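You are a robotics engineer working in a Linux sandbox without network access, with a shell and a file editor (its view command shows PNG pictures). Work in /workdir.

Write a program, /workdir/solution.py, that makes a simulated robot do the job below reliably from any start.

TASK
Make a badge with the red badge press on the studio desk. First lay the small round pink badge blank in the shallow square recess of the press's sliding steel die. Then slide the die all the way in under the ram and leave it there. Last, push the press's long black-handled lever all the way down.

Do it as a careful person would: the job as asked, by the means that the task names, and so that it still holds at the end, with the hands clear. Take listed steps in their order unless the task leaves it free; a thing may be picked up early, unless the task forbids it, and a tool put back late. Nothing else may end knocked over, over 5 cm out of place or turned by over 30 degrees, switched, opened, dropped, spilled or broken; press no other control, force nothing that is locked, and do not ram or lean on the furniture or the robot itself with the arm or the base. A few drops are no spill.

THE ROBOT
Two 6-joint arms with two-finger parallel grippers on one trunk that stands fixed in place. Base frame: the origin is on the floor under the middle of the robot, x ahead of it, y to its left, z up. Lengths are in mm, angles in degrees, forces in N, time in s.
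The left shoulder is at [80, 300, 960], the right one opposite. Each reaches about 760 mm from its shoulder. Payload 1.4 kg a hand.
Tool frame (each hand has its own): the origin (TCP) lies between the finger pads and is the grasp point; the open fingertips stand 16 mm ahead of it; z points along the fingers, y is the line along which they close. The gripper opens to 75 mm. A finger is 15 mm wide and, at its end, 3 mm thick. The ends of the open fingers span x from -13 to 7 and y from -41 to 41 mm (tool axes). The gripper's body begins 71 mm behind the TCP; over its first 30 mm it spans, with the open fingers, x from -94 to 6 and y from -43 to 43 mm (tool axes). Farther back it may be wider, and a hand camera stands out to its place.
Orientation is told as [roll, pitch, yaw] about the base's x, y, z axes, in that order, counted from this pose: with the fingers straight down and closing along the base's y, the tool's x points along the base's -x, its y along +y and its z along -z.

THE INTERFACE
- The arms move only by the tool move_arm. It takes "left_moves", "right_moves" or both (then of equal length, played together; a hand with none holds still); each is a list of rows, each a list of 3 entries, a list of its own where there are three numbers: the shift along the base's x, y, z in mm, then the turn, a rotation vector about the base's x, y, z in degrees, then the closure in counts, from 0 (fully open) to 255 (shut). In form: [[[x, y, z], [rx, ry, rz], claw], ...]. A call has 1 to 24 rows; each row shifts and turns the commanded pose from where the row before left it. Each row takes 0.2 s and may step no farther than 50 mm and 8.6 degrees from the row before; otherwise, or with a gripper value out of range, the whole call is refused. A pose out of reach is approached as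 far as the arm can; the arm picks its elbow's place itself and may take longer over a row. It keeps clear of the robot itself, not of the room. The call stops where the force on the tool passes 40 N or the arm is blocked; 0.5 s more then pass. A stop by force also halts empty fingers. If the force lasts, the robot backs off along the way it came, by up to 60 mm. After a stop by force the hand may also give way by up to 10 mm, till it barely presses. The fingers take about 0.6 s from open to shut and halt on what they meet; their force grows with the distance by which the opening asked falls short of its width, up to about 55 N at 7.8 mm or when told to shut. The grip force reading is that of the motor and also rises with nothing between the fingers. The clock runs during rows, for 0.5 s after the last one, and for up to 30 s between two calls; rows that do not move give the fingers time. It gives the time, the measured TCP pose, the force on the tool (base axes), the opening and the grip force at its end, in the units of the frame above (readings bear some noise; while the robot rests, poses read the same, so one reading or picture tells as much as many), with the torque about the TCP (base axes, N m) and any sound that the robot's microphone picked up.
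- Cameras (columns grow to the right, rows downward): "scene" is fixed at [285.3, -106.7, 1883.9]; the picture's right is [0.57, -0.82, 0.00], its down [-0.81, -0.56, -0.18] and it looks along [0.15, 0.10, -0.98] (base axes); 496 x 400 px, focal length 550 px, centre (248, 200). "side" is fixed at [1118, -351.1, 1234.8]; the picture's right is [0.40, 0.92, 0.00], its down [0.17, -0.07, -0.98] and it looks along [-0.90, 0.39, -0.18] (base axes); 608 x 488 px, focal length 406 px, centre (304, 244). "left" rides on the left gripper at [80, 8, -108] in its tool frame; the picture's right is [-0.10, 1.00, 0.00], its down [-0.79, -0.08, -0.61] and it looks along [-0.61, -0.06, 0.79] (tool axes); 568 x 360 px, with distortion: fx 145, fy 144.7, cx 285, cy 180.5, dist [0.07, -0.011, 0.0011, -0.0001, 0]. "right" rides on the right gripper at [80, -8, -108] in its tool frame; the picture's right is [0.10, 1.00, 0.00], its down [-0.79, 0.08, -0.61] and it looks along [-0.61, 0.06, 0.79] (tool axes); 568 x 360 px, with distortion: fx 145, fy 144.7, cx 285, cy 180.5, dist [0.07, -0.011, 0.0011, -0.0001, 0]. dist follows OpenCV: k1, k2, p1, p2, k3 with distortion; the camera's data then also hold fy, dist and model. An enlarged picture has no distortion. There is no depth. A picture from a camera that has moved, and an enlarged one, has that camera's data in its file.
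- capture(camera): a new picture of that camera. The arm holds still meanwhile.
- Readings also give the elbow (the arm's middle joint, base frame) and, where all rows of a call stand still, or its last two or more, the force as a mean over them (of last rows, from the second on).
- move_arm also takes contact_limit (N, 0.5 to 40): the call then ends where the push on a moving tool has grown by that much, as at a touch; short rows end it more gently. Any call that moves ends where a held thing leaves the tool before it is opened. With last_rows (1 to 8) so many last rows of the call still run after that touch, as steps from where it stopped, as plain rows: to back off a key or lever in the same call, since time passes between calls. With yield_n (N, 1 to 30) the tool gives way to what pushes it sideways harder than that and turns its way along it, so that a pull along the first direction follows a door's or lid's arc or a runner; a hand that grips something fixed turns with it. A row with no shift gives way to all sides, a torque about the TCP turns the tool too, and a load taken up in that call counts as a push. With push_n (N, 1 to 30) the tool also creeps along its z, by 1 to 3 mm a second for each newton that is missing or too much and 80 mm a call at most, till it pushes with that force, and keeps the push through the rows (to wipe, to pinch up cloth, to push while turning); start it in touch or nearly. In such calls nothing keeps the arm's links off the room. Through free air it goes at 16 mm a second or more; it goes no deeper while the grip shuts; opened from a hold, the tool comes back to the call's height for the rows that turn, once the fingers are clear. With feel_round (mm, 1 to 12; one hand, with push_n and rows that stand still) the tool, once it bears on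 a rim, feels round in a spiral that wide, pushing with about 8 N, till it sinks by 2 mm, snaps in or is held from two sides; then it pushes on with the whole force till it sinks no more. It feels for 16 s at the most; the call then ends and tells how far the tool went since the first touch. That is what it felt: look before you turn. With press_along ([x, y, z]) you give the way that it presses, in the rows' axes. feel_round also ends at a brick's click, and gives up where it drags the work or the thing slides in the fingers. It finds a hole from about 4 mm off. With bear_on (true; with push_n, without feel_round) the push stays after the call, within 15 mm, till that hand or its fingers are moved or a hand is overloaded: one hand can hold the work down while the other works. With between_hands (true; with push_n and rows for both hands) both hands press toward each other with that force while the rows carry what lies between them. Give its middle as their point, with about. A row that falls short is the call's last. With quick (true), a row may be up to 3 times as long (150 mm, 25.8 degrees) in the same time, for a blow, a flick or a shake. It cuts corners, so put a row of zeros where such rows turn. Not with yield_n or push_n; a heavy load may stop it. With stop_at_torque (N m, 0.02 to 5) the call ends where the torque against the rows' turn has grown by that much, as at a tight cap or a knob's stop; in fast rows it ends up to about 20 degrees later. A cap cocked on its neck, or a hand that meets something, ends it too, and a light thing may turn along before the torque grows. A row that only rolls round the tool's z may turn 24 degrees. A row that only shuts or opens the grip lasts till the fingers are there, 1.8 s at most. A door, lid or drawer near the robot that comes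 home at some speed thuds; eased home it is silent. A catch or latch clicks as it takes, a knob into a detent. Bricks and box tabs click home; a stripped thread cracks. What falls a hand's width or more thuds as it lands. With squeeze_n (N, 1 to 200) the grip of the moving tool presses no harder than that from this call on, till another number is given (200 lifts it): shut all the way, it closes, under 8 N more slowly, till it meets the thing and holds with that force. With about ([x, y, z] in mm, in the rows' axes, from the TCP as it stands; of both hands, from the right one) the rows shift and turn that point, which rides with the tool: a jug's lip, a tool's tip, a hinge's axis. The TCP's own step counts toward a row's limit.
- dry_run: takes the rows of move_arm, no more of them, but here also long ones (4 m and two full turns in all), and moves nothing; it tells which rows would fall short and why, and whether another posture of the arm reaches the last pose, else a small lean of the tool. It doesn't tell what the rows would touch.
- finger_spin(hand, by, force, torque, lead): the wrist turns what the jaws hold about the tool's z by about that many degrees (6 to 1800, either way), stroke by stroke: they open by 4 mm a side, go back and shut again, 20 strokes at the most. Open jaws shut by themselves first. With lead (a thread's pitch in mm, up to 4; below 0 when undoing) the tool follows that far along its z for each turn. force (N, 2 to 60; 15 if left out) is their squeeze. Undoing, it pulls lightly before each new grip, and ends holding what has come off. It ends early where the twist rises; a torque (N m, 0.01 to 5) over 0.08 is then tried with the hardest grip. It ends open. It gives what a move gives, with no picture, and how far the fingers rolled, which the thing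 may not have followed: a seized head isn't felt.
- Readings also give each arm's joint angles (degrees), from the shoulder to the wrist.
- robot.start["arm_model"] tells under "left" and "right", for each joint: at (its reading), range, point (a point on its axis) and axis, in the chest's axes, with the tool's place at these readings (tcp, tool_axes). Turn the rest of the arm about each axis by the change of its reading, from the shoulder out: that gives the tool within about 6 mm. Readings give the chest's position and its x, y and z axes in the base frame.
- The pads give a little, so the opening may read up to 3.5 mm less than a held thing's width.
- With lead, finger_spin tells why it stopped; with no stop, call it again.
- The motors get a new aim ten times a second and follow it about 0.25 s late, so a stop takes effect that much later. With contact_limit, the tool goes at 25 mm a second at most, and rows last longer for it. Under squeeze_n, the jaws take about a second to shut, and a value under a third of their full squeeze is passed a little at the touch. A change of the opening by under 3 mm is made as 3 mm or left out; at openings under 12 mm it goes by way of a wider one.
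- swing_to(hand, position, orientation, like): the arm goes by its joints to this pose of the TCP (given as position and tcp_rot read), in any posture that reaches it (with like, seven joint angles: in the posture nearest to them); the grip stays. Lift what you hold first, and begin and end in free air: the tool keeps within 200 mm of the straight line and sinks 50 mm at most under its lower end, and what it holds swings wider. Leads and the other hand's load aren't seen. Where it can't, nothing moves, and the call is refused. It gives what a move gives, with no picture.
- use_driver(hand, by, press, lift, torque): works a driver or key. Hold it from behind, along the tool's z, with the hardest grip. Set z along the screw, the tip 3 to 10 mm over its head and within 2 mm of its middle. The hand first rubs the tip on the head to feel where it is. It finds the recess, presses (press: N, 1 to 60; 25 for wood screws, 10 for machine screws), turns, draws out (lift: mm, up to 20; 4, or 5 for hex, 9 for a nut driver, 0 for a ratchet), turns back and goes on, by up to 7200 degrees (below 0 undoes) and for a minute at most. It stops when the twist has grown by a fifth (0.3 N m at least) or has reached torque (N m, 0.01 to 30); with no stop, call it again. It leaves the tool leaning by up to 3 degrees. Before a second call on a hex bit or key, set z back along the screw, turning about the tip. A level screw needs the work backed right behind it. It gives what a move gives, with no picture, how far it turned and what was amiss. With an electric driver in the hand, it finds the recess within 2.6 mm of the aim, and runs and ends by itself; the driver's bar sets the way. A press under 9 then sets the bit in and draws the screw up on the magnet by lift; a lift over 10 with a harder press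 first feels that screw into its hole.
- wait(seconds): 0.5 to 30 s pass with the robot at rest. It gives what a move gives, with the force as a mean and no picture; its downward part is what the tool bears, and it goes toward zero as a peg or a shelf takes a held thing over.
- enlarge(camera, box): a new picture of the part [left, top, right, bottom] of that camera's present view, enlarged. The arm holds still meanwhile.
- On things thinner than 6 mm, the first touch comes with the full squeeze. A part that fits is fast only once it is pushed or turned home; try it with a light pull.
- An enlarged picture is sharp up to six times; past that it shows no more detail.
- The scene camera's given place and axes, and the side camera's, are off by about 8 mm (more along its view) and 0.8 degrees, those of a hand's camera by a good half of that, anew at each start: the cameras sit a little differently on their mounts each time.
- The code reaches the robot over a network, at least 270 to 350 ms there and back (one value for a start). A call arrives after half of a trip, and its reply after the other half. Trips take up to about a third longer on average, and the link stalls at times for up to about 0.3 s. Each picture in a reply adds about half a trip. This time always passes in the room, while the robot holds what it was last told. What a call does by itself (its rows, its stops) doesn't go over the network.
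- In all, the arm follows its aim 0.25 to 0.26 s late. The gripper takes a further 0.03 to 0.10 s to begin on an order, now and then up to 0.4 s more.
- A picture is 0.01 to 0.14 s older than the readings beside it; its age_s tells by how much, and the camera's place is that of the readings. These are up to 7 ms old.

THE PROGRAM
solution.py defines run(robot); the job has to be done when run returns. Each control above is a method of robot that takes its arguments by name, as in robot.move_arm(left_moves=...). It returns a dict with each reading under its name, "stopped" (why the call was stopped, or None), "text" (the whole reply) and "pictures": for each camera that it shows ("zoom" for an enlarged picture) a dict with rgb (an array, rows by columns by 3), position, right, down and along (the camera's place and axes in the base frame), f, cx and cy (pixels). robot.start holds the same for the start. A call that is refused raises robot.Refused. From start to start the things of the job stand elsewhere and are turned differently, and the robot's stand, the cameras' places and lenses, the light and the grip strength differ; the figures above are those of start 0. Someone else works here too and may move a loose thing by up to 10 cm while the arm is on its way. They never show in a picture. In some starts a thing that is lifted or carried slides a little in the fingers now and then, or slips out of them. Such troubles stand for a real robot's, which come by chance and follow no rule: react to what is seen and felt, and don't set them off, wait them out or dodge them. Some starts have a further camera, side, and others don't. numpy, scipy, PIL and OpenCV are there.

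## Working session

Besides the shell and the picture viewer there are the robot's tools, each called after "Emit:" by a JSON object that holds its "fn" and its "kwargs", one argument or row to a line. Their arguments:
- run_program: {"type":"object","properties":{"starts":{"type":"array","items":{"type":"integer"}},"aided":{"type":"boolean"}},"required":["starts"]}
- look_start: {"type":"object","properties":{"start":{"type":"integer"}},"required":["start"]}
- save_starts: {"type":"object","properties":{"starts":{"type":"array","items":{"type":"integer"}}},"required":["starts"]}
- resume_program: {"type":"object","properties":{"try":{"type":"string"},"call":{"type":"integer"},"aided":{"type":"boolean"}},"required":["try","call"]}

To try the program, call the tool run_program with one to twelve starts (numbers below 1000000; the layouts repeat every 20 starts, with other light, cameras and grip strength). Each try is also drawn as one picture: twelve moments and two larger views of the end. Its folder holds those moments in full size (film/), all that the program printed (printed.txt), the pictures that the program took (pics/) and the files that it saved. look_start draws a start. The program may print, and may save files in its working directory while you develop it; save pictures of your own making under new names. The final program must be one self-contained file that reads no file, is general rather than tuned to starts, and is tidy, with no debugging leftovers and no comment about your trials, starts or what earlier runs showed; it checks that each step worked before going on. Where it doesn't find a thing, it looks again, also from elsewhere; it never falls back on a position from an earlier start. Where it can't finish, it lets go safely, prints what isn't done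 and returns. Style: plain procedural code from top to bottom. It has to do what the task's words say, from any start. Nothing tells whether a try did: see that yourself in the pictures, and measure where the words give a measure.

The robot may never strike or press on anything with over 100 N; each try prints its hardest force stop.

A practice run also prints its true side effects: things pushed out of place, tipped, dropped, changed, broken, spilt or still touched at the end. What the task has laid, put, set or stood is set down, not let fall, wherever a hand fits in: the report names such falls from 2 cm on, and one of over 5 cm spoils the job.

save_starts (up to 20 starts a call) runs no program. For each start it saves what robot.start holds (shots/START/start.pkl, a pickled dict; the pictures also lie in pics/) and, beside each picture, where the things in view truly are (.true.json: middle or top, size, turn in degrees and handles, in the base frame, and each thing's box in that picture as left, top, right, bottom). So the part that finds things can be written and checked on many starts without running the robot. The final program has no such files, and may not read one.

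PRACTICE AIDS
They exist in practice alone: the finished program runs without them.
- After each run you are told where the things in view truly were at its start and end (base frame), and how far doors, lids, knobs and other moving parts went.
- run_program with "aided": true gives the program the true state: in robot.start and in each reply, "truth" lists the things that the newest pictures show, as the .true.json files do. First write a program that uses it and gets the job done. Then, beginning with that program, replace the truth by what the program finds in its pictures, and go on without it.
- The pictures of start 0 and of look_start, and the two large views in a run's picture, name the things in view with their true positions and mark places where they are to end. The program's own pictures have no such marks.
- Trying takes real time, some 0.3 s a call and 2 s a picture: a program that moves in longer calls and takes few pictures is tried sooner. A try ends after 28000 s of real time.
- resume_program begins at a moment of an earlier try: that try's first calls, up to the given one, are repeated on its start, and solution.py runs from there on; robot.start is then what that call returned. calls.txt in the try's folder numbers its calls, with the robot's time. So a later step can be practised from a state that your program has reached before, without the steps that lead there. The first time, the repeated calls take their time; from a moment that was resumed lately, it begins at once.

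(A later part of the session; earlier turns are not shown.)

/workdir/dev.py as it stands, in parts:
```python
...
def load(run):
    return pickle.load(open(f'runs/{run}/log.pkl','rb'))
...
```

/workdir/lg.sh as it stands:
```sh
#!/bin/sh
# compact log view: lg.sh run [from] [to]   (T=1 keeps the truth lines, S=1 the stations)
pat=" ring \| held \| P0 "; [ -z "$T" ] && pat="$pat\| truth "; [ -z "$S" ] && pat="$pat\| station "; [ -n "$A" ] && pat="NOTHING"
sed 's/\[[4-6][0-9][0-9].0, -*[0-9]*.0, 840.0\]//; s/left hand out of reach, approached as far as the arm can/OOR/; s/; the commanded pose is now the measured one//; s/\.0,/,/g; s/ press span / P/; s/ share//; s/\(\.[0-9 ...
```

Emit:
{"fn": "run_program", "kwargs": {
  "starts": [251,205,206,222],
  "aided": true
}}

```text
start 251: the program ran to its end; ended at 384 s after 213 calls; force stops 0; side effects: none; picture: runs/036_start251/film.png
truly, at the start (base frame, mm): badge blank middle [628.0, 181.0, 747.0], turned 128.0 degrees; badge press die cup top [573.0, -78.0, 782.0], turned -135.0 degrees; badge press die middle [570.0, -75.0, 774.0], slid to 0.0 (shut 0.0, open 115.0); badge press lever middle [628.0, -133.0, 1084.0], turned to -0.0 degrees (shut 0.0, open 55.0); plectrum middle [425.0, -126.0, 746.0], turned -135.0 degrees; badge press ram middle [654.0, -159.0, 845.0], slid to 0.0 (shut 0.0, open 29.0); badge press middle [629.0, -134.0, 840.0], turned -135.0 degrees
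truly, at the end (base frame, mm): badge blank middle [654.0, -159.0, 784.0], turned 124.0 degrees; badge press die cup top [654.0, -159.0, 782.0], turned -135.0 degrees; badge press die middle [651.0, -156.0, 774.0], slid to 115.0 (shut 0.0, open 115.0); badge press lever middle [629.0, -134.0, 1084.0], turned to -0.0 degrees (shut 0.0, open 55.0); badge press ram middle [654.0, -159.0, 845.0], slid to 0.0 (shut 0.0, open 29.0); badge press middle [629.0, -134.0, 840.0], turned -135.0 degrees; plectrum middle [425.0, -126.0, 746.0], turned -135.0 degrees; keyboard pitch wheel middle [822.0, -56.0, 804.0], turned to -0.0 degrees (shut -40.0, open 40.0); keyboard modulation wheel middle [837.0, -71.0, 804.0], turned to -0.0 degrees (shut -40.0, open 40.0); c two key middle [855.0, -93.0, 798.0], slid to -0.0 (shut 0.0, open 9.0)
truly, parts that move: badge press die slides from 0 (shut) to 115 (open) mm: 0 at the start, 0 to 115 on the way, 115 at the end; badge press lever turns from 0 (shut) to 55 (open) degrees: -0 at the start, -0 to 51.2 on the way, -0 at the end; badge press ram slides from 0 (shut) to 29 (open) mm: 0 at the start, 0 to 27 on the way, 0 at the end; keyboard pitch wheel turns from -40 (shut) to 40 (open) degrees: -0 at the start, -0 to -0 on the way, -0 at the end; keyboard modulation wheel turns from -40 (shut) to 40 (open) degrees: -0 at the start, -0 to -0 on the way, -0 at the end; c two key slides from 0 (shut) to 9 (open) mm: -0 at the start, -0 to -0 on the way, -0 at the end; d two key slides from 0 (shut) to 9 (open) mm: -0 at the start, -0 to -0 on the way, -0 at the end; c sharp two key slides from 0 (shut) to 9 (open) mm: -0 at the start, -0 to -0 on the way, -0 at the end
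, line 1236, in run
    steps[0][0](robot, arm, press)
    ~~~~~~~~~~~^^^^^^^^^^^^^^^^^^^
  File "solution.py", line 1264, in push_lever
    note('after', r['clock'], [(t['name'], t.get('centre')) for t in r.get('truth') or [] if 'badge' in t['name']])
                  ~^^^^^^^^^
KeyError: 'clock'

start 205: the program ran to its end; ended at 262 s after 148 calls; force stops 0; side effects: none; picture: runs/036_start205/film.png
truly, at the start (base frame, mm): badge blank middle [549.0, 150.0, 747.0], turned -34.0 degrees; badge press die cup top [502.0, -78.0, 782.0], turned -135.0 degrees; badge press die middle [499.0, -75.0, 774.0], slid to 0.0 (shut 0.0, open 115.0); badge press lever middle [558.0, -133.0, 1084.0], turned to -0.0 degrees (shut 0.0, open 55.0); plectrum middle [354.0, -126.0, 746.0], turned -135.0 degrees; badge press ram middle [583.0, -159.0, 845.0], slid to 0.0 (shut 0.0, open 29.0); badge press middle [559.0, -134.0, 840.0], turned -135.0 degrees; near monitor speaker middle [799.0, 279.0, 960.0], turned -14.0 degrees; speaker wedge middle [793.0, 254.0, 781.0], turned -14.0 degrees; space bar middle [768.0, -474.0, 764.0], slid to -0.0 (shut 0.0, open 2.0); keyboard pitch wheel middle [752.0, -56.0, 804.0], turned to -0.0 degrees (shut -40.0, open 40.0); keyboard modulation wheel middle [767.0, -71.0, 804.0], turned to -0.0 degrees (shut -40.0, open 40.0); c two key middle [784.0, -93.0, 798.0], slid to -0.0 (shut 0.0, open 9.0); d two key middle [796.0, -116.0, 798.0], slid to -0.0 (shut 0.0, open 9.0)
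truly, at the end (base frame, mm): badge blank middle [583.0, -158.0, 784.0], turned -72.0 degrees; badge press die cup top [583.0, -159.0, 782.0], turned -135.0 degrees; badge press die middle [580.0, -156.0, 774.0], slid to 115.0 (shut 0.0, open 115.0); badge press lever middle [558.0, -134.0, 1084.0], turned to -0.0 degrees (shut 0.0, open 55.0); badge press ram middle [583.0, -159.0, 845.0], slid to 0.0 (shut 0.0, open 29.0); badge press middle [559.0, -134.0, 840.0], turned -135.0 degrees; plectrum middle [354.0, -126.0, 746.0], turned -135.0 degrees; keyboard pitch wheel middle [752.0, -56.0, 804.0], turned to -0.0 degrees (shut -40.0, open 40.0); keyboard modulation wheel middle [767.0, -71.0, 804.0], turned to -0.0 degrees (shut -40.0, open 40.0); c two key middle [784.0, -93.0, 798.0], slid to -0.0 (shut 0.0, open 9.0)
truly, parts that move: badge press die slides from 0 (shut) to 115 (open) mm: 0 at the start, 0 to 115 on the way, 115 at the end; badge press lever turns from 0 (shut) to 55 (open) degrees: -0 at the start, -0 to 51.2 on the way, -0 at the end; badge press ram slides from 0 (shut) to 29 (open) mm: 0 at the start, 0 to 27 on the way, 0 at the end; space bar slides from 0 (shut) to 2 (open) mm: -0 at the start, -0 to -0 on the way, -0 at the end; keyboard pitch wheel turns from -40 (shut) to 40 (open) degrees: -0 at the start, -0 to -0 on the way, -0 at the end; keyboard modulation wheel turns from -40 (shut) to 40 (open) degrees: -0 at the start, -0 to -0 on the way, -0 at the end; c two key slides from 0 (shut) to 9 (open) mm: -0 at the start, -0 to -0 on the way, -0 at the end; d two key slides from 0 (shut) to 9 (open) mm: -0 at the start, -0 to -0 on the way, -0 at the end
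, line 1236, in run
    steps[0][0](robot, arm, press)
    ~~~~~~~~~~~^^^^^^^^^^^^^^^^^^^
  File "solution.py", line 1264, in push_lever
    note('after', r['clock'], [(t['name'], t.get('centre')) for t in r.get('truth') or [] if 'badge' in t['name']])
                  ~^^^^^^^^^
KeyError: 'clock'

start 206: the program ran to its end; ended at 228 s after 122 calls; force stops 0; side effects: none; picture: runs/036_start206/film.png
truly, at the start (base frame, mm): badge blank middle [583.0, 89.0, 747.0], turned -159.0 degrees; badge press die cup top [537.0, -113.0, 782.0], turned -135.0 degrees; badge press die middle [534.0, -110.0, 774.0], slid to 0.0 (shut 0.0, open 115.0); badge press lever middle [593.0, -169.0, 1084.0], turned to -0.0 degrees (shut 0.0, open 55.0); plectrum middle [389.0, -162.0, 746.0], turned -135.0 degrees; badge press ram middle [619.0, -194.0, 845.0], slid to 0.0 (shut 0.0, open 29.0); badge press middle [594.0, -170.0, 840.0], turned -135.0 degrees; near monitor speaker middle [834.0, 244.0, 960.0], turned -14.0 degrees; keyboard pitch wheel middle [787.0, -91.0, 804.0], turned to -0.0 degrees (shut -40.0, open 40.0)
truly, at the end (base frame, mm): badge blank middle [620.0, -195.0, 784.0], turned 168.0 degrees; badge press die cup top [619.0, -195.0, 782.0], turned -135.0 degrees; badge press die middle [616.0, -191.0, 774.0], slid to 115.0 (shut 0.0, open 115.0); badge press lever middle [593.0, -169.0, 1084.0], turned to -0.0 degrees (shut 0.0, open 55.0); badge press ram middle [619.0, -195.0, 845.0], slid to 0.0 (shut 0.0, open 29.0); badge press middle [594.0, -170.0, 840.0], turned -135.0 degrees; plectrum middle [389.0, -162.0, 746.0], turned -135.0 degrees; keyboard pitch wheel middle [787.0, -91.0, 804.0], turned to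 -0.0 degrees (shut -40.0, open 40.0); keyboard modulation wheel middle [802.0, -106.0, 804.0], turned to -0.0 degrees (shut -40.0, open 40.0); c two key middle [819.0, -129.0, 798.0], slid to -0.0 (shut 0.0, open 9.0); d two key middle [832.0, -152.0, 798.0], slid to -0.0 (shut 0.0, open 9.0)
truly, parts that move: badge press die slides from 0 (shut) to 115 (open) mm: 0 at the start, 0 to 115 on the way, 115 at the end; badge press lever turns from 0 (shut) to 55 (open) degrees: -0 at the start, -0 to 51.2 on the way, -0 at the end; badge press ram slides from 0 (shut) to 29 (open) mm: 0 at the start, 0 to 27 on the way, 0 at the end; keyboard pitch wheel turns from -40 (shut) to 40 (open) degrees: -0 at the start, -0 to -0 on the way, -0 at the end; keyboard modulation wheel turns from -40 (shut) to 40 (open) degrees: -0 at the start, -0 to -0 on the way, -0 at the end; c two key slides from 0 (shut) to 9 (open) mm: -0 at the start, -0 to -0 on the way, -0 at the end; d two key slides from 0 (shut) to 9 (open) mm: -0 at the start, -0 to -0 on the way, -0 at the end; c sharp two key slides from 0 (shut) to 9 (open) mm: -0 at the start, -0 to -0 on the way, -0 at the end
, line 1236, in run
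    steps[0][0](robot, arm, press)
    ~~~~~~~~~~~^^^^^^^^^^^^^^^^^^^
  File "solution.py", line 1264, in push_lever
    note('after', r['clock'], [(t['name'], t.get('centre')) for t in r.get('truth') or [] if 'badge' in t['name']])
                  ~^^^^^^^^^
KeyError: 'clock'

start 222: the program ran to its end; ended at 309 s after 185 calls; force stops 0; side effects: none; picture: runs/036_start222/film.png
truly, at the start (base frame, mm): badge blank middle [405.0, 434.0, 747.0], turned 153.0 degrees; badge press die cup top [360.0, 300.0, 782.0], turned -90.0 degrees; badge press die middle [355.0, 300.0, 774.0], slid to 0.0 (shut 0.0, open 115.0); badge press lever middle [439.0, 300.0, 1084.0], turned to -0.0 degrees (shut 0.0, open 55.0); plectrum middle [290.0, 161.0, 746.0], turned -90.0 degrees; badge press ram middle [475.0, 300.0, 845.0], slid to 0.0 (shut 0.0, open 29.0); badge press middle [440.0, 300.0, 840.0], turned -90.0 degrees; keyboard pitch wheel middle [521.0, 492.0, 804.0], turned to -0.0 degrees (shut -40.0, open 40.0); keyboard modulation wheel middle [542.0, 492.0, 804.0], turned to -0.0 degrees (shut -40.0, open 40.0); c two key middle [570.0, 488.0, 798.0], slid to -0.0 (shut 0.0, open 9.0); d two key middle [595.0, 481.0, 798.0], slid to -0.0 (shut 0.0, open 9.0); c sharp two key middle [584.0, 519.0, 804.0], slid to -0.0 (shut 0.0, open 9.0); e two key middle [620.0, 488.0, 798.0], slid to -0.0 (shut 0.0, open 9.0); d sharp two key middle [607.0, 519.0, 804.0], slid to -0.0 (shut 0.0, open 9.0); f two key middle [641.0, 488.0, 798.0], slid to -0.0 (shut 0.0, open 9.0); g two key middle [666.0, 481.0, 798.0], slid to -0.0 (shut 0.0, open 9.0)
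truly, at the end (base frame, mm): badge blank middle [25550.0, -57500.0, -99998.0], turned 155.0 degrees; badge press die cup top [475.0, 300.0, 782.0], turned -90.0 degrees; badge press die middle [471.0, 300.0, 774.0], slid to 115.0 (shut 0.0, open 115.0); badge press lever middle [439.0, 300.0, 1084.0], turned to -0.0 degrees (shut 0.0, open 55.0); badge press ram middle [475.0, 300.0, 845.0], slid to 0.0 (shut 0.0, open 29.0); badge press middle [440.0, 300.0, 840.0], turned -90.0 degrees; plectrum middle [290.0, 161.0, 746.0], turned -90.0 degrees; keyboard pitch wheel middle [521.0, 492.0, 804.0], turned to -0.0 degrees (shut -40.0, open 40.0); keyboard modulation wheel middle [542.0, 492.0, 804.0], turned to -0.0 degrees (shut -40.0, open 40.0); c two key middle [570.0, 488.0, 798.0], slid to -0.0 (shut 0.0, open 9.0)
truly, parts that move: badge press die slides from 0 (shut) to 115 (open) mm: 0 at the start, 0 to 115 on the way, 115 at the end; badge press lever turns from 0 (shut) to 55 (open) degrees: -0 at the start, -0 to 51.2 on the way, -0 at the end; badge press ram slides from 0 (shut) to 29 (open) mm: 0 at the start, 0 to 27 on the way, 0 at the end; keyboard pitch wheel turns from -40 (shut) to 40 (open) degrees: -0 at the start, -0 to -0 on the way, -0 at the end; keyboard modulation wheel turns from -40 (shut) to 40 (open) degrees: -0 at the start, -0 to -0 on the way, -0 at the end; c two key slides from 0 (shut) to 9 (open) mm: -0 at the start, -0 to -0 on the way, -0 at the end; d two key slides from 0 (shut) to 9 (open) mm: -0 at the start, -0 to -0 on the way, -0 at the end; c sharp two key slides from 0 (shut) to 9 (open) mm: -0 at the start, -0 to -0 on the way, -0 at the end
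, line 1236, in run
    steps[0][0](robot, arm, press)
    ~~~~~~~~~~~^^^^^^^^^^^^^^^^^^^
  File "solution.py", line 1264, in push_lever
    note('after', r['clock'], [(t['name'], t.get('centre')) for t in r.get('truth') or [] if 'badge' in t['name']])
                  ~^^^^^^^^^
KeyError: 'clock'
```

```bash
cd /workdir; T=1 ./lg.sh 036_start222 | grep -n "truth\|draw\|DROP\|seat\|stop\|down\|back\|!!" | tail -60 | cut -c1-130; tail -8 runs/036_start222/calls.txt | cut -c1-160
```

```text
83:#87   !! ["OOR: row 1 (row 1: the arm would meet the robot's body; short by 12.0 mm and 0.0 degree"]
86:#90   !! ["OOR: row 1 (row 1: the arm would meet the robot's body; short by 31.0 mm and 0.0 degree"]
87:#91   !! ["OOR: row 1 (row 1: the arm would meet the robot's body; short by 9.0 mm and 7.0 degrees"]
88:#92   !! ["OOR: row 1 (row 1: the arm would meet the robot's body; short by 9.0 mm and 7.0 degrees"]
89:#93   !! ["OOR: row 1 (row 1: the arm would meet the robot's body; short by 9.0 mm and 7.0 degrees"]
90:#94   !! ["OOR: row 1 (row 1: the arm would meet the robot's body; short by 5.0 mm and 7.0 degrees"]
91:#95   !! ["OOR: row 1 (row 1: the arm would meet the robot's body; short by 4.0 mm and 7.0 degrees"]
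92:#96   !! ["OOR: row 1 (row 1: the arm would meet the robot's body; short by 5.0 mm and 7.0 degrees"]
93:#97   !! ["OOR: row 1 (row 1: the arm would meet the robot's body; short by 4.0 mm and 7.0 degrees"]
95:#98 seat [-54.9 125.2 -32.8] tilt 0.04
98:#99   !! ["OOR: row 1 (row 1: the arm would meet the robot's body; short by 2.0 mm and 7.0 degrees"]
99:#100   !! ["OOR: row 1 (row 1: the arm would meet the robot's body; short by 2.0 mm and 7.0 degrees"]
100:#101   !! ["OOR: row 1 (row 1: the arm would meet the robot's body; short by 2.0 mm and 7.0 degrees"]
101:#102   !! ["OOR: row 1 (row 1: the arm would meet the robot's body; short by 2.0 mm and 7.0 degrees"]
102:#103   !! ["OOR: row 1 (row 1: the arm would meet the robot's body; short by 13.0 mm and 0.0 degree"]
104:#105   !! ["OOR: row 1 (row 1: the arm would meet the robot's body; short by 10.0 mm and 0.0 degree"]
106:#107   !! ["OOR: row 1 (row 1: the arm would meet the robot's body; short by 15.0 mm and 0.0 degree"]
108:#109   !! ["OOR: row 1 (row 1: the arm would meet the robot's body; short by 12.0 mm and 0.0 degree"]
113:#117 seat [-55.2 124.0 -32.9] tilt 0.15
119:#124   truth 179.2 [305, 413, 758.0] 1 0.0 -0.0 
120:#126   truth 181.6 [339, 420, 793.0] 1 0.0 -0.0 
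121:#127   truth 184.2 [359, 299, 803.0] 2 0.0 -0.0 
123:#130   truth 189.5 [360, 298, 792.0] 2 0.0 -0.0 
125:#133   truth 194.7 [360, 300, 789.0] 2 0.0 -0.0 
127:#136   truth 197.3 [360, 300, 784.0] 0 0.0 -0.0 
128:#140 seat [-0.1 -0.2 0.7] tilt 0.07
131:#145   truth 210.0 [381, 300, 784.0] 0 20.5 -0.0 
132:#146   truth 211.1 [399, 300, 784.0] 0 39.2 -0.0 
133:#147   truth 212.1 [419, 300, 784.0] 0 59.2 -0.0 
134:#148   truth 213.2 [438, 300, 784.0] 0 77.6 -0.0 
135:#149   truth 214.3 [459, 300, 784.0] 0 98.5 -0.0 
136:#150   truth 215.3 [475, 300, 784.0] 0 115.0 -0.0 
137:#151 stop force 3.4 behind 0.4 off [-0.4 -0.3 4.3]
138:#152 stop force 5.4 behind 0.0 off [-0.0 -0.3 4.7]
139:#153 stop force 7.4 behind -0.5 off [0.5 0.5 5.1]
140:#154 stop force 9.4 behind -0.9 off [0.9 0.7 5.3]
146:#166   truth 246.5 [475, 300, 784.0] 0 115.0 3.6 
147:#167   truth 247.7 [475, 300, 784.0] 0 115.0 8.7 
148:#168   truth 249.0 [475, 300, 784.0] 0 115.0 15.3 
149:#169   truth 250.2 [475, 300, 784.0] 0 115.0 20.1 
150:#170   truth 251.6 [475, 300, 784.0] 0 115.0 25.7 
151:#171   truth 252.9 [475, 300, 784.0] 0 115.0 32.0 
152:#172   truth 254.1 [475, 300, 784.0] 0 115.0 38.3 
153:#173   truth 255.4 [475, 300, 784.0] 0 115.0 44.9 
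154:#174   truth 256.6 [475, 300, 784.0] 0 115.0 50.9 
155:#175   truth 258.3 [475, 300, 784.0] 0 115.0 51.1 
156:#175 stop force 8.6 behind -0.4 off [-5.9 0.9 -0.1]
157:#176 stop force 10.6 behind -2.2 off [-6.5 0.7 -1.8]
158:#177   truth 261.2 [475, 300, 784.0] 0 115.0 51.2 
159:#177 stop force 12.6 behind -3.9 off [-6.9 0.5 -3.5]
160:#178 stop force 14.6 behind -4.4 off [-7.0 0.6 -4.0]
161:#179 stop force 16.6 behind -5.8 off [-8.3 0.5 -5.3]
162:#180 stop force 18.6 behind -6.9 off [-8.8 0.6 -6.4]
163:#180 down True
164:#181   truth 271.2 [475, 300, 784.0] 0 115.0 9.9 
165:#182   truth 274.1 [475, 300, 784.0] 0 115.0 -0.0 
166:#182 back [-2.5 -2.2 -4.2]
167:#183   truth 277.1 [25550, -57500, -99998.0] 0 115.0 -0.0 
168:#185 Traceback (most recent call last):
176:    note('after', r['clock'], [(t['name'], t.get('centre')) for t in r.get('truth') or [] if 'badge' in t['name']])
178 262.7 s move_arm
179 264.1 s move_arm
180 265.6 s move_arm
181 271.2 s move_arm
182 274.1 s move_arm
183 277.1 s move_arm
184 308.0 s wait
185 308.3 s capture
```

```bash
cd /workdir; for r in 251 205 206; do echo == $r; T=1 ./lg.sh 036_start$r | grep -A4 "draw from" | grep "draw \|truth" | head -14| cut -c1-110; done; ls runs/036_start222 runs/036_start222/film
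```

```text
== 251
#53 draw from [-112.9 41.8 38.5] for [-111.3 42.0 30.0] blank [-93.9 58.5 27.0]
#54 draw down [-119.7 38.5 23.4]
#55   truth 90.8 [611, -26, 763.0] 0 0.0 -0.0 
#55 draw to [-76.6 71.2 20.3]
#70 draw from [-64.4 72.1 30.8] for [-63.8 72.4 22.6] blank [-89.8 70.4 22.6]
#71 draw down [-71.3 70.0 16.4]
#72   truth 117.8 [574, 39, 749.0] 6 0.0 -0.0 
#72 draw to [-141.3 105.5 0.0]
#73   truth 119.6 [569, 43, 747.0] 0 0.0 -0.0 
== 205
#48 draw from [-119.6 69.0 20.7] for [-115.4 69.9 14.9] blank [-108.6 92.9 11.9]
#49 draw down [-121.1 67.2 16.2]
#50   truth 74.3 [550, 10, 747.0] 0 0.0 -0.0 
#50 draw to [-107.2 112.9 7.9]
#58 draw from [-79.8 98.1 15.2] for [-79.8 98.8 5.1] blank [-105.8 96.8 5.1]
#59 draw down [-87.7 98.3 -0.0]
#60   truth 90.6 [537, 46, 747.0] 0 0.0 -0.0 
#60 draw to [-126.0 119.2 -0.4]
#61   truth 92.5 [519, 77, 747.0] 0 0.0 -0.0 
== 206
#46 draw from [-90.5 101.3 15.0] for [-90.4 100.2 4.1] blank [-116.4 98.2 4.1]
#47   truth 70.7 [580, -17, 747.0] 0 0.0 -0.0 
#47 draw down [-97.6 98.9 -1.0]
#48   truth 74.4 [559, 19, 747.0] 0 0.0 -0.0 
#48 draw to [-138.2 120.9 -1.2]
runs/036_start222:
calls.txt
film
film.png
log.pkl
out.txt
pics
printed.txt
solution.py

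runs/036_start222/film:
00_0s.png
01_11s.png
02_34s.png
03_51s.png
04_75s.png
05_96s.png
06_120s.png
07_143s.png
08_179s.png
09_211s.png
10_263s.png
11_309s.png
```

View /workdir/runs/036_start222/film.png

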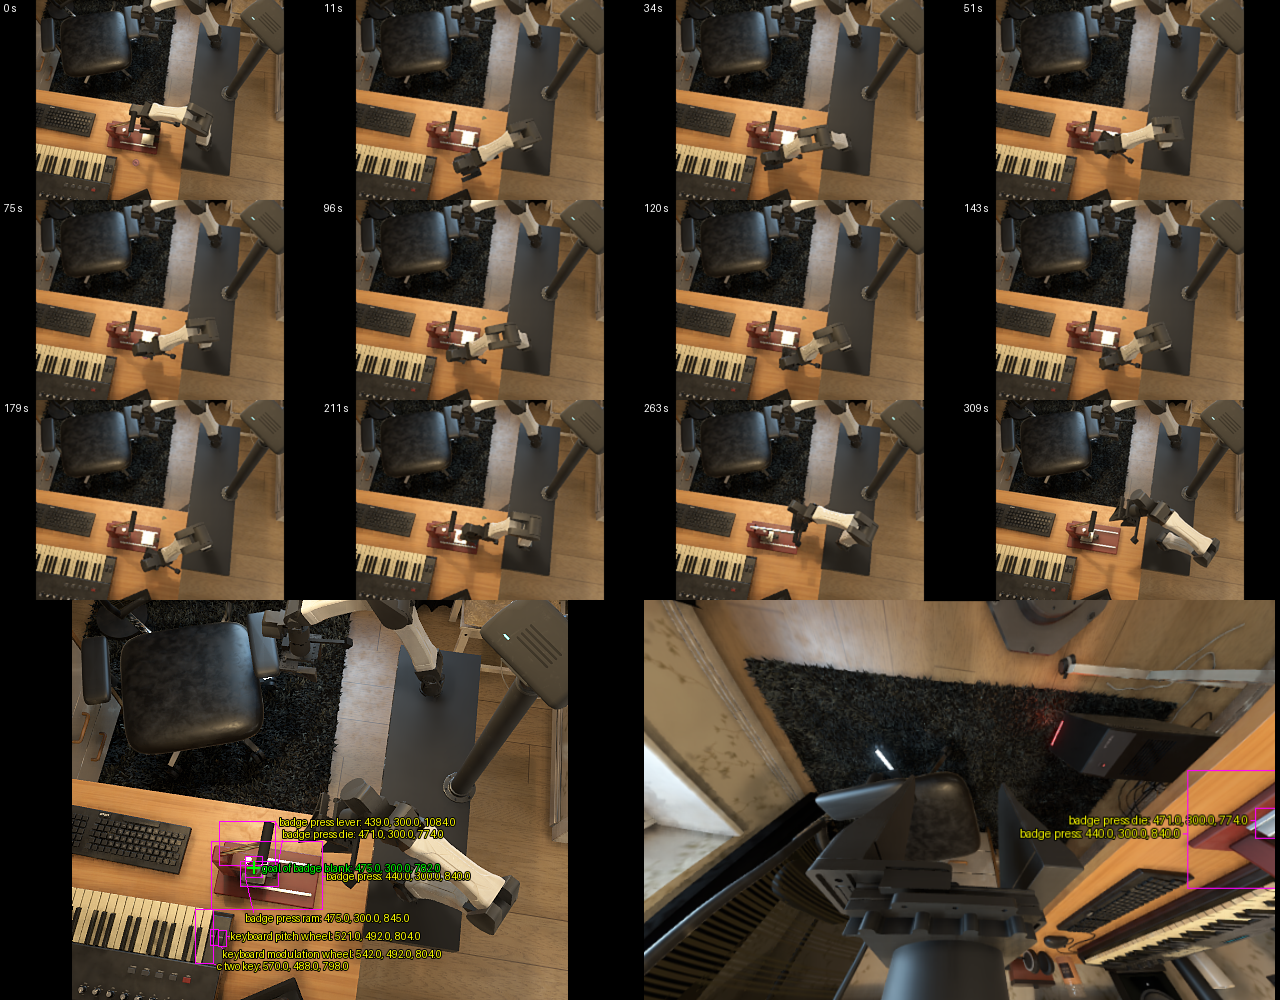

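```bash
cd /workdir; python3 - <<'E'
import pickle
L=pickle.load(open('runs/036_start222/log.pkl','rb'))
for i in (181,182,183,184,185):
    n,k,r=L[i]
    print(i,n,r.get('clock'),list(r['pictures']) if r.get('pictures') else None)
    for t in r.get('truth') or []:
        if 'blank' in t['name'] or t['name']=='badge': print('   ',t)
print(L[183][2]['text'][:1500])
print([t['name'] for t in L[185][2].get('truth') or []])
E
T=1 ./lg.sh 036_start222 30 86 | cut -c1-125 | head -70
```

```text
181 move_arm 271.2 None
    {'name': 'badge blank', 'centre': [475.0, 300.0, 784.0], 'size': [39.0, 39.0, 4.0], 'yaw': 155.0, 'tilt': 0, 'foot_top_z': [782.0, 786.0]}
182 move_arm 274.1 None
    {'name': 'badge blank', 'centre': [475.0, 300.0, 784.0], 'size': [39.0, 39.0, 4.0], 'yaw': 155.0, 'tilt': 0, 'foot_top_z': [782.0, 786.0]}
183 move_arm 277.1 None
    {'name': 'badge blank', 'centre': [25550.0, -57500.0, -99998.0], 'size': [39.0, 39.0, 4.0], 'yaw': 155.0, 'tilt': 0, 'foot_top_z': [-100000.0, -99995.0]}
184 wait 308.0 None
    {'name': 'badge blank', 'centre': [25550.0, -57500.0, -99998.0], 'size': [39.0, 39.0, 4.0], 'yaw': 155.0, 'tilt': 0, 'foot_top_z': [-100000.0, -99995.0]}
185 capture None ['left']
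    {'name': 'badge blank', 'centre': [25550.0, -57500.0, -99998.0], 'size': [39.0, 39.0, 4.0], 'yaw': 155.0, 'tilt': 0, 'foot_top_z': [-100000.0, -99995.0]}
clock: 277.1
left_position: [303.7, 275.2, 1104.4]
left_tcp_rot: [49.1, -0.6, -90.2]
left_contact_force: [1.5, -0.2, 4.8]
left_ft_torque: [0.05, 0.08, 0.0]
left_gripper_width: 71.8
left_grasp_force: 0.1
left_joint angles: [29.7, -39.4, 0.0, 119.4, 54.8, 111.5, -69.2]
left_elbow: [-68.1, 373.0, 1164.1]
right_position: [398.2, -299.2, 884.5]
right_tcp_rot: [-0.3, -0.2, 0.6]
right_contact_force: [-0.1, -0.3, 0.3]
right_ft_torque: [0.03, 0.01, -0.01]
right_gripper_width: 75.1
right_grasp_force: 0.1
right_joint angles: [0.3, 26.8, 0.0, 93.3, 59.7, 90.3, -0.3]
right_elbow: [199.1, -299.0, 1196.1]
left joints allow a turn about the tool's z of: [40.0, -210.0]
chest position: [-0.2, -0.1, 959.9]
chest axes: [[1.0, 0.0, 0.0], [0.0, 1.0, 0.0], [0.0, 0.0, 1.0]]
['badge blank', 'badge press die cup', 'badge press die', 'badge press lever', 'badge press ram', 'badge press', 'plectrum', 'keyboard pitch wheel', 'keyboard modulation wheel', 'c two key']
#32 blank afar left [353.6 355.1 774.9] 1.00
#33 travel [-102.1 61.3 99.4] miss [1.2 0.3 3.5] elbow 139.90
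#35 seat [-12.5 57.3 -12.5] tilt 15.70
#37 draw from [-109.7 41.9 42.6] for [-109.6 42.0 31.3] blank [-91.2 57.3 28.3]
#38 draw down [-121.6 41.0 26.0]
#39 draw to [-120.6 44.2 23.4]
#40   truth 60.2 [354, 359, 768.0] 14 0.0 -0.0 
#41 travel [-91.7 75.5 99.4] miss [1.4 2.7 3.6] elbow 138.00
#42 P10 0.6 slide 3.1 shift [-0.8 -2.9 -1.5] turn [0.2 -0.6 0.7]
#43 seat [-8.8 64.8 -12.2] tilt 14.21
#45 draw from [-92.0 42.4 42.6] for [-92.7 42.0 31.7] blank [-85.5 64.8 28.7]
#46 draw down [-101.5 43.5 27.7]
#47   truth 73.3 [358, 373, 763.0] 0 0.0 -0.0 
#47 draw to [-94.5 69.5 22.9]
#48   truth 75.1 [359, 389, 756.0] 28 0.0 -0.0 
#49 travel [-95.0 89.0 99.4] miss [1.9 1.8 3.2] elbow 138.40
#50 P10 0.5 slide -0.7 shift [6.1 -0.5 -1.3] turn [0.6 0.6 -0.7]
#51 seat [-3.9 97.4 -24.1] tilt 26.71
#53 draw from [-87.0 74.7 31.1] for [-87.5 74.4 19.8] blank [-80.6 97.4 16.8]
#54 draw down [-98.3 72.0 19.0]
#55 draw to [-98.8 77.7 17.4]
#56   truth 89.6 [360, 396, 747.0] 0 0.0 -0.0 
#56 turn 0.0 pitch 28.0 margin 8.0 room 10.4 99.47
#58 travel [-90.5 110.3 62.4] miss [2.2 0.5 4.8] elbow 144.70
#59 seat [-3.4 105.4 -32.2] tilt 1.57
#61 draw from [-55.1 106.8 19.1] for [-54.2 107.4 8.6] blank [-80.2 105.4 8.6]
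#62   truth 98.4 [358, 397, 747.0] 0 0.0 -0.0 
#62 draw down [-65.0 104.0 3.3]
#63   !! ["OOR: row 14 (row 14: the arm would meet the robot's body; short by 5.0 mm and 0.0 degre"]
#63   truth 102.1 [319, 416, 747.0] 0 0.0 -0.0 
#63 draw to [-107.0 128.1 3.9]
#64   !! ["OOR: row 1 (row 1: the arm would meet the robot's body; short by 6.0 mm and 0.0 degrees"]
#64   truth 103.2 [307, 415, 747.0] 0 0.0 -0.0 
#64 turn 0.0 pitch 28.0 margin 8.0 room 19.2 33.52
#65   !! ["OOR: row 1 (row 1: the arm would meet the robot's body; short by 36.0 mm and 0.0 degree"]
#66   !! ["OOR: row 1 (row 1: the arm would meet the robot's body; short by 15.0 mm and 6.0 degree"]
#67   !! ["OOR: row 1 (row 1: the arm would meet the robot's body; short by 16.0 mm and 6.0 degree"]
#68   !! ["OOR: row 1 (row 1: the arm would meet the robot's body; short by 16.0 mm and 6.0 degree"]
#69   !! ["OOR: row 1 (row 1: the arm would meet the robot's body; short by 8.0 mm and 6.0 degrees"]
#70   !! ["OOR: row 1 (row 1: the arm would meet the robot's body; short by 9.0 mm and 6.0 degrees"]
#71   !! ["OOR: row 1 (row 1: the arm would meet the robot's body; short by 9.0 mm and 6.0 degrees"]
#72   !! ["OOR: row 1 (row 1: the arm would meet the robot's body; short by 8.0 mm and 6.0 degrees"]
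#72 travel [-142.8 121.9 62.4] miss [18.1 3.6 -40.8] elbow 148.60
#73 seat [-55.9 125.8 -32.9] tilt 1.66
#73 turn 0.0 pitch 28.0 margin 8.0 room 15.9 22.83
#73 turn 0.0 pitch 28.0 margin 8.0 room 15.9 22.83
#74   !! ["OOR: row 1 (row 1: the arm would meet the robot's body; short by 5.0 mm and 6.0 degrees"]
#75   !! ["OOR: row 1 (row 1: the arm would meet the robot's body; short by 5.0 mm and 6.0 degrees"]
#76   !! ["OOR: row 1 (row 1: the arm would meet the robot's body; short by 5.0 mm and 6.0 degrees"]
#77   !! ["OOR: row 1 (row 1: the arm would meet the robot's body; short by 5.0 mm and 6.0 degrees"]
#78   !! ["OOR: row 2 (row 2: the arm would meet the robot's body; short by 2.0 mm and 4.0 degrees"]
#79 grasp error [4.0 -3.0 8.8] slope -1.9 trail [0.0 0.0 0.0] elbow 148.60
#80   !! ["OOR: row 1 (row 1: the arm would meet the robot's body; short by 12.0 mm and 0.0 degree"]
#81 grasp error [3.4 -3.0 10.6] slope -1.9 trail [-4.6 -0.2 -10.8] elbow 148.60
#82   !! ["OOR: row 1 (row 1: the arm would meet the robot's body; short by 14.0 mm and 0.0 degree"]
#83 grasp error [3.1 -3.0 11.1] slope -1.9 trail [-7.8 0.6 -14.8] elbow 148.60
#84   !! ["OOR: row 1 (row 1: the arm would meet the robot's body; short by 13.0 mm and 0.0 degree"]
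#85 grasp error [3.2 -3.0 11.8] slope -1.9 trail [-8.2 1.1 -15.9] elbow 148.60
```

```bash
cd /workdir; grep -l "99998" runs/*/out.txt; echo; for d in runs/02[4-9]* runs/03*; do [ -f $d/out.txt ] && grep -q "down True" $d/out.txt && echo $d $(grep " stop force" $d/out.txt | tail -1 | cut -d' ' -f3-6) $(grep " truth " $d/out.txt | tail -1 | cut -c1-80); done; cat runs/035_start222/solution.py | tail -30
```

```text
runs/034_start222/out.txt
runs/036_start222/out.txt

runs/024_start1 force 15.13 behind 7.74 #100 truth 156.10 [548.0, -124.0, 784.0] 0 115.00 -0.00 [523.0, -99.0, 840.0]
runs/024_start2 force 13.09 behind -3.79 #97 truth 151.80 [476.0, 300.0, 784.0] 0 115.00 -0.00 [440.0, 300.0, 840.0]
runs/024_start3 force 16.45 behind -7.20 #87 truth 137.80 [583.0, -159.0, 784.0] 0 115.00 -0.00 [559.0, -134.0, 840.0]
runs/024_start4 force 16.63 behind -13.57 #91 truth 147.60 [620.0, -195.0, 784.0] 0 115.00 -0.00 [594.0, -170.0, 840.0]
runs/025_start13 force 18.36 behind -0.36 #109 truth 168.40 [584.0, -160.0, 784.0] 0 115.00 -0.00 [559.0, -134.0, 840.0]
runs/025_start14 force 18.73 behind -2.89 #99 truth 158.00 [549.0, -125.0, 784.0] 0 115.00 -0.00 [523.0, -99.0, 840.0]
runs/025_start15 force 18.31 behind -8.23 #91 truth 148.70 [654.0, -160.0, 784.0] 0 115.00 -0.00 [629.0, -134.0, 840.0]
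runs/025_start16 force 17.05 behind -8.80 #101 truth 157.30 [584.0, -159.0, 784.0] 0 115.00 -0.00 [559.0, -134.0, 840.0]
runs/025_start17 force 18.88 behind -6.98 #116 truth 181.80 [655.0, -159.0, 784.0] 0 115.00 -0.00 [629.0, -134.0, 840.0]
runs/025_start18 force 18.00 behind -4.25 #113 truth 168.40 [655.0, -159.0, 784.0] 0 115.00 -0.00 [629.0, -134.0, 840.0]
runs/025_start19 force 18.32 behind 3.84 #84 truth 130.50 [548.0, -123.0, 784.0] 0 115.00 -0.00 [523.0, -99.0, 840.0]
runs/025_start9 force 18.25 behind -6.14 #101 truth 157.40 [585.0, -230.0, 784.0] 0 115.00 -0.00 [559.0, -205.0, 840.0]
runs/026_start120 force 17.80 behind 0.10 #92 truth 146.20 [584.0, -160.0, 784.0] 0 115.00 -0.00 [559.0, -134.0, 840.0]
runs/026_start122 force 18.53 behind -7.38 #130 truth 195.30 [476.0, 300.0, 784.0] 0 115.00 -0.00 [440.0, 300.0, 840.0]
runs/026_start123 force 18.85 behind -7.79 #125 truth 194.40 [583.0, -159.0, 784.0] 0 115.00 -0.00 [559.0, -134.0, 840.0]
runs/026_start124 force 18.85 behind -11.62 #113 truth 174.30 [619.0, -196.0, 784.0] 0 115.00 -0.00 [594.0, -170.0, 840.0]
runs/026_start125 force 18.88 behind -6.02 #107 truth 165.50 [584.0, -159.0, 784.0] 0 115.00 -0.00 [559.0, -134.0, 840.0]
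runs/026_start126 force 18.61 behind -11.83 #91 truth 149.10 [620.0, -195.0, 784.0] 0 115.00 -0.00 [594.0, -170.0, 840.0]
runs/026_start127 force 18.44 behind 1.39 #107 truth 162.30 [547.0, -195.0, 784.0] 0 115.00 -0.00 [523.0, -170.0, 840.0]
runs/026_start128 force 18.96 behind -4.87 #87 truth 142.70 [583.0, -230.0, 784.0] 0 115.00 -0.00 [559.0, -205.0, 840.0]
runs/026_start129 force 18.26 behind -7.08 #110 truth 176.40 [584.0, -230.0, 784.0] 0 115.00 -0.00 [559.0, -205.0, 840.0]
runs/031_start204 force 17.43 behind -11.85 #157 truth 236.20 [618.0, -195.0, 784.0] 0 115.00 -0.00 [594.0, -170.0, 840.0]
runs/031_start217 force 18.10 behind -6.38 #158 truth 236.30 [654.0, -159.0, 784.0] 0 115.00 -0.00 [629.0, -134.0, 840.0]
runs/032_start205 force 24.79 behind -10.67 #144 truth 222.50 [583.0, -159.0, 784.0] 0 115.00 -0.00 [559.0, -134.0, 840.0]
runs/032_start206 force 18.50 behind -12.38 #145 truth 231.40 [620.0, -194.0, 784.0] 0 115.00 -0.00 [594.0, -170.0, 840.0]
runs/033_start227 force 18.77 behind 2.21 #143 truth 222.90 [549.0, -195.0, 784.0] 0 115.00 -0.00 [523.0, -170.0, 840.0]
runs/034_start208 force 18.00 behind -3.07 #153 truth 244.50 [583.0, -230.0, 784.0] 0 115.00 -0.00 [559.0, -205.0, 840.0]
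runs/034_start222 force 17.83 behind -7.69 #151 truth 241.30 [25550.0, -57500.0, -99998.0] 0 115.00 -0.00 [440.0, 300.0,
runs/034_start237 force 18.04 behind -4.59 #151 truth 243.40 [655.0, -160.0, 784.0] 0 115.00 -0.00 [629.0, -134.0, 840.0]
runs/036_start205 force 28.34 behind -13.20 #145 truth 227.20 [583.0, -158.0, 784.0] 0 115.00 -0.00 [559.0, -134.0, 840.0]
runs/036_start206 force 17.27 behind -11.62 #119 truth 193.10 [620.0, -195.0, 784.0] 0 115.00 -0.00 [594.0, -170.0, 840.0]
runs/036_start222 force 18.61 behind -6.97 #183 truth 277.10 [25550.0, -57500.0, -99998.0] 0 115.00 -0.00 [440.0, 300.0,
runs/036_start251 force 18.35 behind -6.52 #210 truth 349.50 [654.0, -159.0, 784.0] 0 115.00 -0.00 [629.0, -134.0, 840.0]
def run(robot):
    for _ in range(8):
        r = robot.wait(seconds=1.5)
        print(r['clock'], [(t['name'], t['centre']) for t in r.get('truth', []) if 'badge' in t['name'] and 'press' not in t['name']])
```

```bash
cd /workdir; python3 - <<'E'
import pickle
L=pickle.load(open('runs/036_start222/log.pkl','rb'))
for i in range(139,166):
    n,k,r=L[i]
    print(i,n,r.get('clock'),r.get('left_position'),r.get('left_tcp_rot'),r.get('left_gripper_width'),k.get('box'))
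E
```

```text
139 enlarge None None None None [148, 47, 402, 208]
140 enlarge None None None None [234, 115, 329, 175]
141 move_arm 203.7 [314.5, 301.2, 848.9] [1.5, -32.6, -1.1] 50.2 None
142 move_arm 205.4 [311.3, 298.6, 817.6] [0.9, -33.1, -0.9] 50.2 None
143 move_arm 206.6 [311.1, 298.9, 815.2] [0.9, -33.1, -0.9] 50.2 None
144 move_arm 208.8 [310.3, 298.6, 813.9] [0.8, -32.9, -1.0] 15.4 None
145 move_arm 210.0 [331.3, 300.2, 814.7] [0.6, -36.1, -0.7] 15.4 None
146 move_arm 211.1 [349.4, 300.0, 815.3] [0.6, -38.8, -0.7] 15.4 None
147 move_arm 212.1 [369.2, 299.9, 815.7] [0.6, -41.8, -0.7] 15.4 None
148 move_arm 213.2 [387.2, 299.2, 816.4] [0.6, -44.2, -0.8] 15.4 None
149 move_arm 214.3 [407.5, 299.6, 816.7] [0.6, -47.3, -0.8] 15.4 None
150 move_arm 215.3 [423.9, 299.1, 816.7] [0.7, -49.8, -0.9] 15.4 None
151 move_arm 217.0 [424.4, 299.6, 816.6] [0.7, -49.5, -0.9] 15.4 None
152 move_arm 218.6 [424.8, 299.6, 817.0] [0.8, -49.5, -0.9] 15.4 None
153 move_arm 220.3 [425.4, 300.5, 817.4] [0.7, -49.6, -0.7] 15.4 None
154 move_arm 222.0 [425.8, 300.7, 817.6] [0.5, -49.2, -0.6] 15.4 None
155 move_arm 224.0 [424.3, 300.6, 817.1] [0.5, -48.8, -0.6] 15.4 None
156 move_arm 225.5 [433.9, 300.3, 824.6] [0.5, -51.0, -0.7] 50.5 None
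157 move_arm 227.1 [400.6, 300.1, 867.8] [0.5, -52.1, -0.7] 50.5 None
158 move_arm 229.8 [323.2, 311.3, 879.5] [0.2, -36.9, -21.0] 70.5 None
159 enlarge None None None None [181, 67, 417, 216]
160 move_arm 234.3 [300.3, 271.3, 1101.2] [46.7, 0.0, -92.4] 70.5 None
161 move_arm 235.8 [366.9, 273.9, 1173.3] [49.8, 1.0, -90.1] 70.5 None
162 enlarge None None None None [99, 52, 263, 156]
163 move_arm 239.0 [434.4, 272.7, 1108.7] [49.2, -1.1, -90.1] 70.5 None
164 move_arm 244.2 [437.7, 271.7, 1108.2] [49.7, -1.0, -90.6] 19.2 None
165 move_arm 245.2 [436.1, 271.6, 1106.6] [49.1, -0.8, -90.7] 30.0 None
```

```bash
cd /workdir; cat > solution.py <<'E'
import numpy as np, cv2
from scipy.spatial.transform import Rotation as R
def run(robot):
    r = robot.start
    pos, rot = np.array(r['left_position']), R.from_euler('xyz', r['left_tcp_rot'], degrees=True)
    def go(p, e, claw, **k):
        nonlocal pos, rot
        q = R.from_euler('xyz', e, degrees=True); d = np.array(p) - pos; w = (q * rot.inv()).as_rotvec(degrees=True)
        n = int(max(np.linalg.norm(d) / 20, np.linalg.norm(w) / 7)) + 1
        r = robot.move_arm(left_moves=[[(d / n).tolist(), (w / n).tolist(), claw]] * n, **k)
        pos, rot = np.array(p, float), q
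        print(r['left_position'], r['left_gripper_width'], r['stopped'], [(t['name'], t['centre']) for t in r.get('truth') or [] if 'badge' in t['name'] and 'lever' not in t['name'] and 'ram' not in t['name']])
    def shot(name, box):
        r = robot.enlarge(camera='left', box=box); cv2.imwrite(name, r['pictures']['zoom']['rgb'][..., ::-1])
        print([t['name'] for t in r.get('truth') or []])
    go([323, 311, 884], [0, -37, -21], 15)
    shot('a.png', [230, 60, 380, 155])
    go([400, 300, 872], [0, -50, 0], 83)
    shot('b.png', [210, 70, 370, 171])
    go([425, 300, 822], [0, -50, 0], 83)
    go([425, 300, 822], [0, -50, 0], 255, squeeze_n=45)
    go([303, 300, 820], [0, -35, 0], 255)
    go([310, 300, 820], [0, -35, 0], 83)
    go([323, 311, 884], [0, -37, -21], 15)
    shot('c.png', [200, 80, 400, 206])
E
```

```text
(no output)
```

Emit:
{"fn": "resume_program", "kwargs": {
  "try": "036_start222",
  "call": 183,
  "aided": true
}}

```text
start 222: the program crashed; ended at 281 s after 1 calls; force stops 0; side effects: none; picture: runs/037_start222/film.png
truly, at the start (base frame, mm): badge blank middle [405.0, 434.0, 747.0], turned 153.0 degrees; badge press die cup top [360.0, 300.0, 782.0], turned -90.0 degrees; badge press die middle [355.0, 300.0, 774.0], slid to 0.0 (shut 0.0, open 115.0); badge press lever middle [439.0, 300.0, 1084.0], turned to -0.0 degrees (shut 0.0, open 55.0); plectrum middle [290.0, 161.0, 746.0], turned -90.0 degrees; badge press ram middle [475.0, 300.0, 845.0], slid to 0.0 (shut 0.0, open 29.0); badge press middle [440.0, 300.0, 840.0], turned -90.0 degrees; keyboard pitch wheel middle [521.0, 492.0, 804.0], turned to -0.0 degrees (shut -40.0, open 40.0); keyboard modulation wheel middle [542.0, 492.0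, 804.0], turned to -0.0 degrees (shut -40.0, open 40.0); c two key middle [570.0, 488.0, 798.0], slid to -0.0 (shut 0.0, open 9.0); d two key middle [595.0, 481.0, 798.0], slid to -0.0 (shut 0.0, open 9.0); c sharp two key middle [584.0, 519.0, 804.0], slid to -0.0 (shut 0.0, open 9.0); e two key middle [620.0, 488.0, 798.0], slid to -0.0 (shut 0.0, open 9.0); d sharp two key middle [607.0, 519.0, 804.0], slid to -0.0 (shut 0.0, open 9.0); f two key middle [641.0, 488.0, 798.0], slid to -0.0 (shut 0.0, open 9.0); g two key middle [666.0, 481.0, 798.0], slid to -0.0 (shut 0.0, open 9.0)
truly, at the end (base frame, mm): badge blank middle [25550.0, -57500.0, -99998.0], turned 155.0 degrees; badge press die cup top [475.0, 300.0, 782.0], turned -90.0 degrees; badge press die middle [471.0, 300.0, 774.0], slid to 115.0 (shut 0.0, open 115.0); badge press lever middle [439.0, 300.0, 1084.0], turned to -0.0 degrees (shut 0.0, open 55.0); badge press ram middle [475.0, 300.0, 845.0], slid to 0.0 (shut 0.0, open 29.0); badge press middle [440.0, 300.0, 840.0], turned -90.0 degrees; plectrum middle [290.0, 161.0, 746.0], turned -90.0 degrees; keyboard pitch wheel middle [521.0, 492.0, 804.0], turned to -0.0 degrees (shut -40.0, open 40.0); keyboard modulation wheel middle [542.0, 492.0, 804.0], turned to -0.0 degrees (shut -40.0, open 40.0); c two key middle [570.0, 488.0, 798.0], slid to -0.0 (shut 0.0, open 9.0); d two key middle [595.0, 481.0, 798.0], slid to -0.0 (shut 0.0, open 9.0); c sharp two key middle [584.0, 519.0, 804.0], slid to -0.0 (shut 0.0, open 9.0); e two key middle [620.0, 488.0, 798.0], slid to -0.0 (shut 0.0, open 9.0); d sharp two key middle [607.0, 519.0, 804.0], slid to -0.0 (shut 0.0, open 9.0); f two key middle [641.0, 488.0, 798.0], slid to -0.0 (shut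 0.0, open 9.0); g two key middle [666.0, 481.0, 798.0], slid to -0.0 (shut 0.0, open 9.0)
truly, parts that move: badge press die slides from 0 (shut) to 115 (open) mm: 0 at the start, 0 to 115 on the way, 115 at the end; badge press lever turns from 0 (shut) to 55 (open) degrees: -0 at the start, -0 to 51.2 on the way, -0 at the end; badge press ram slides from 0 (shut) to 29 (open) mm: 0 at the start, 0 to 27 on the way, 0 at the end; keyboard pitch wheel turns from -40 (shut) to 40 (open) degrees: -0 at the start, -0 to -0 on the way, -0 at the end; keyboard modulation wheel turns from -40 (shut) to 40 (open) degrees: -0 at the start, -0 to -0 on the way, -0 at the end; c two key slides from 0 (shut) to 9 (open) mm: -0 at the start, -0 to -0 on the way, -0 at the end; d two key slides from 0 (shut) to 9 (open) mm: -0 at the start, -0 to -0 on the way, -0 at the end; c sharp two key slides from 0 (shut) to 9 (open) mm: -0 at the start, -0 to -0 on the way, -0 at the end
Traceback (most recent call last):
  File "solution.py", line 16, in run
    go([323, 311, 884], [0, -37, -21], 15)
    ~~^^^^^^^^^^^^^^^^^^^^^^^^^^^^^^^^^^^^
  File "solution.py", line 12, in go
    print(r['left_position'], r['left_gripper_width'], r['stopped'], [(t['name'], t['centre']) for t in r.get('truth') or [] if 'badge' in t['name'] and 'lever' not in t['name'] and 'ram' not in t['name']])
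                                                                                  ~^^^^^^^^^^
KeyError: 'centre'
```

```bash
cd /workdir; sed -i "s/t\['centre'\]/t.get('centre')/" solution.py
```

```text
(no output)
```

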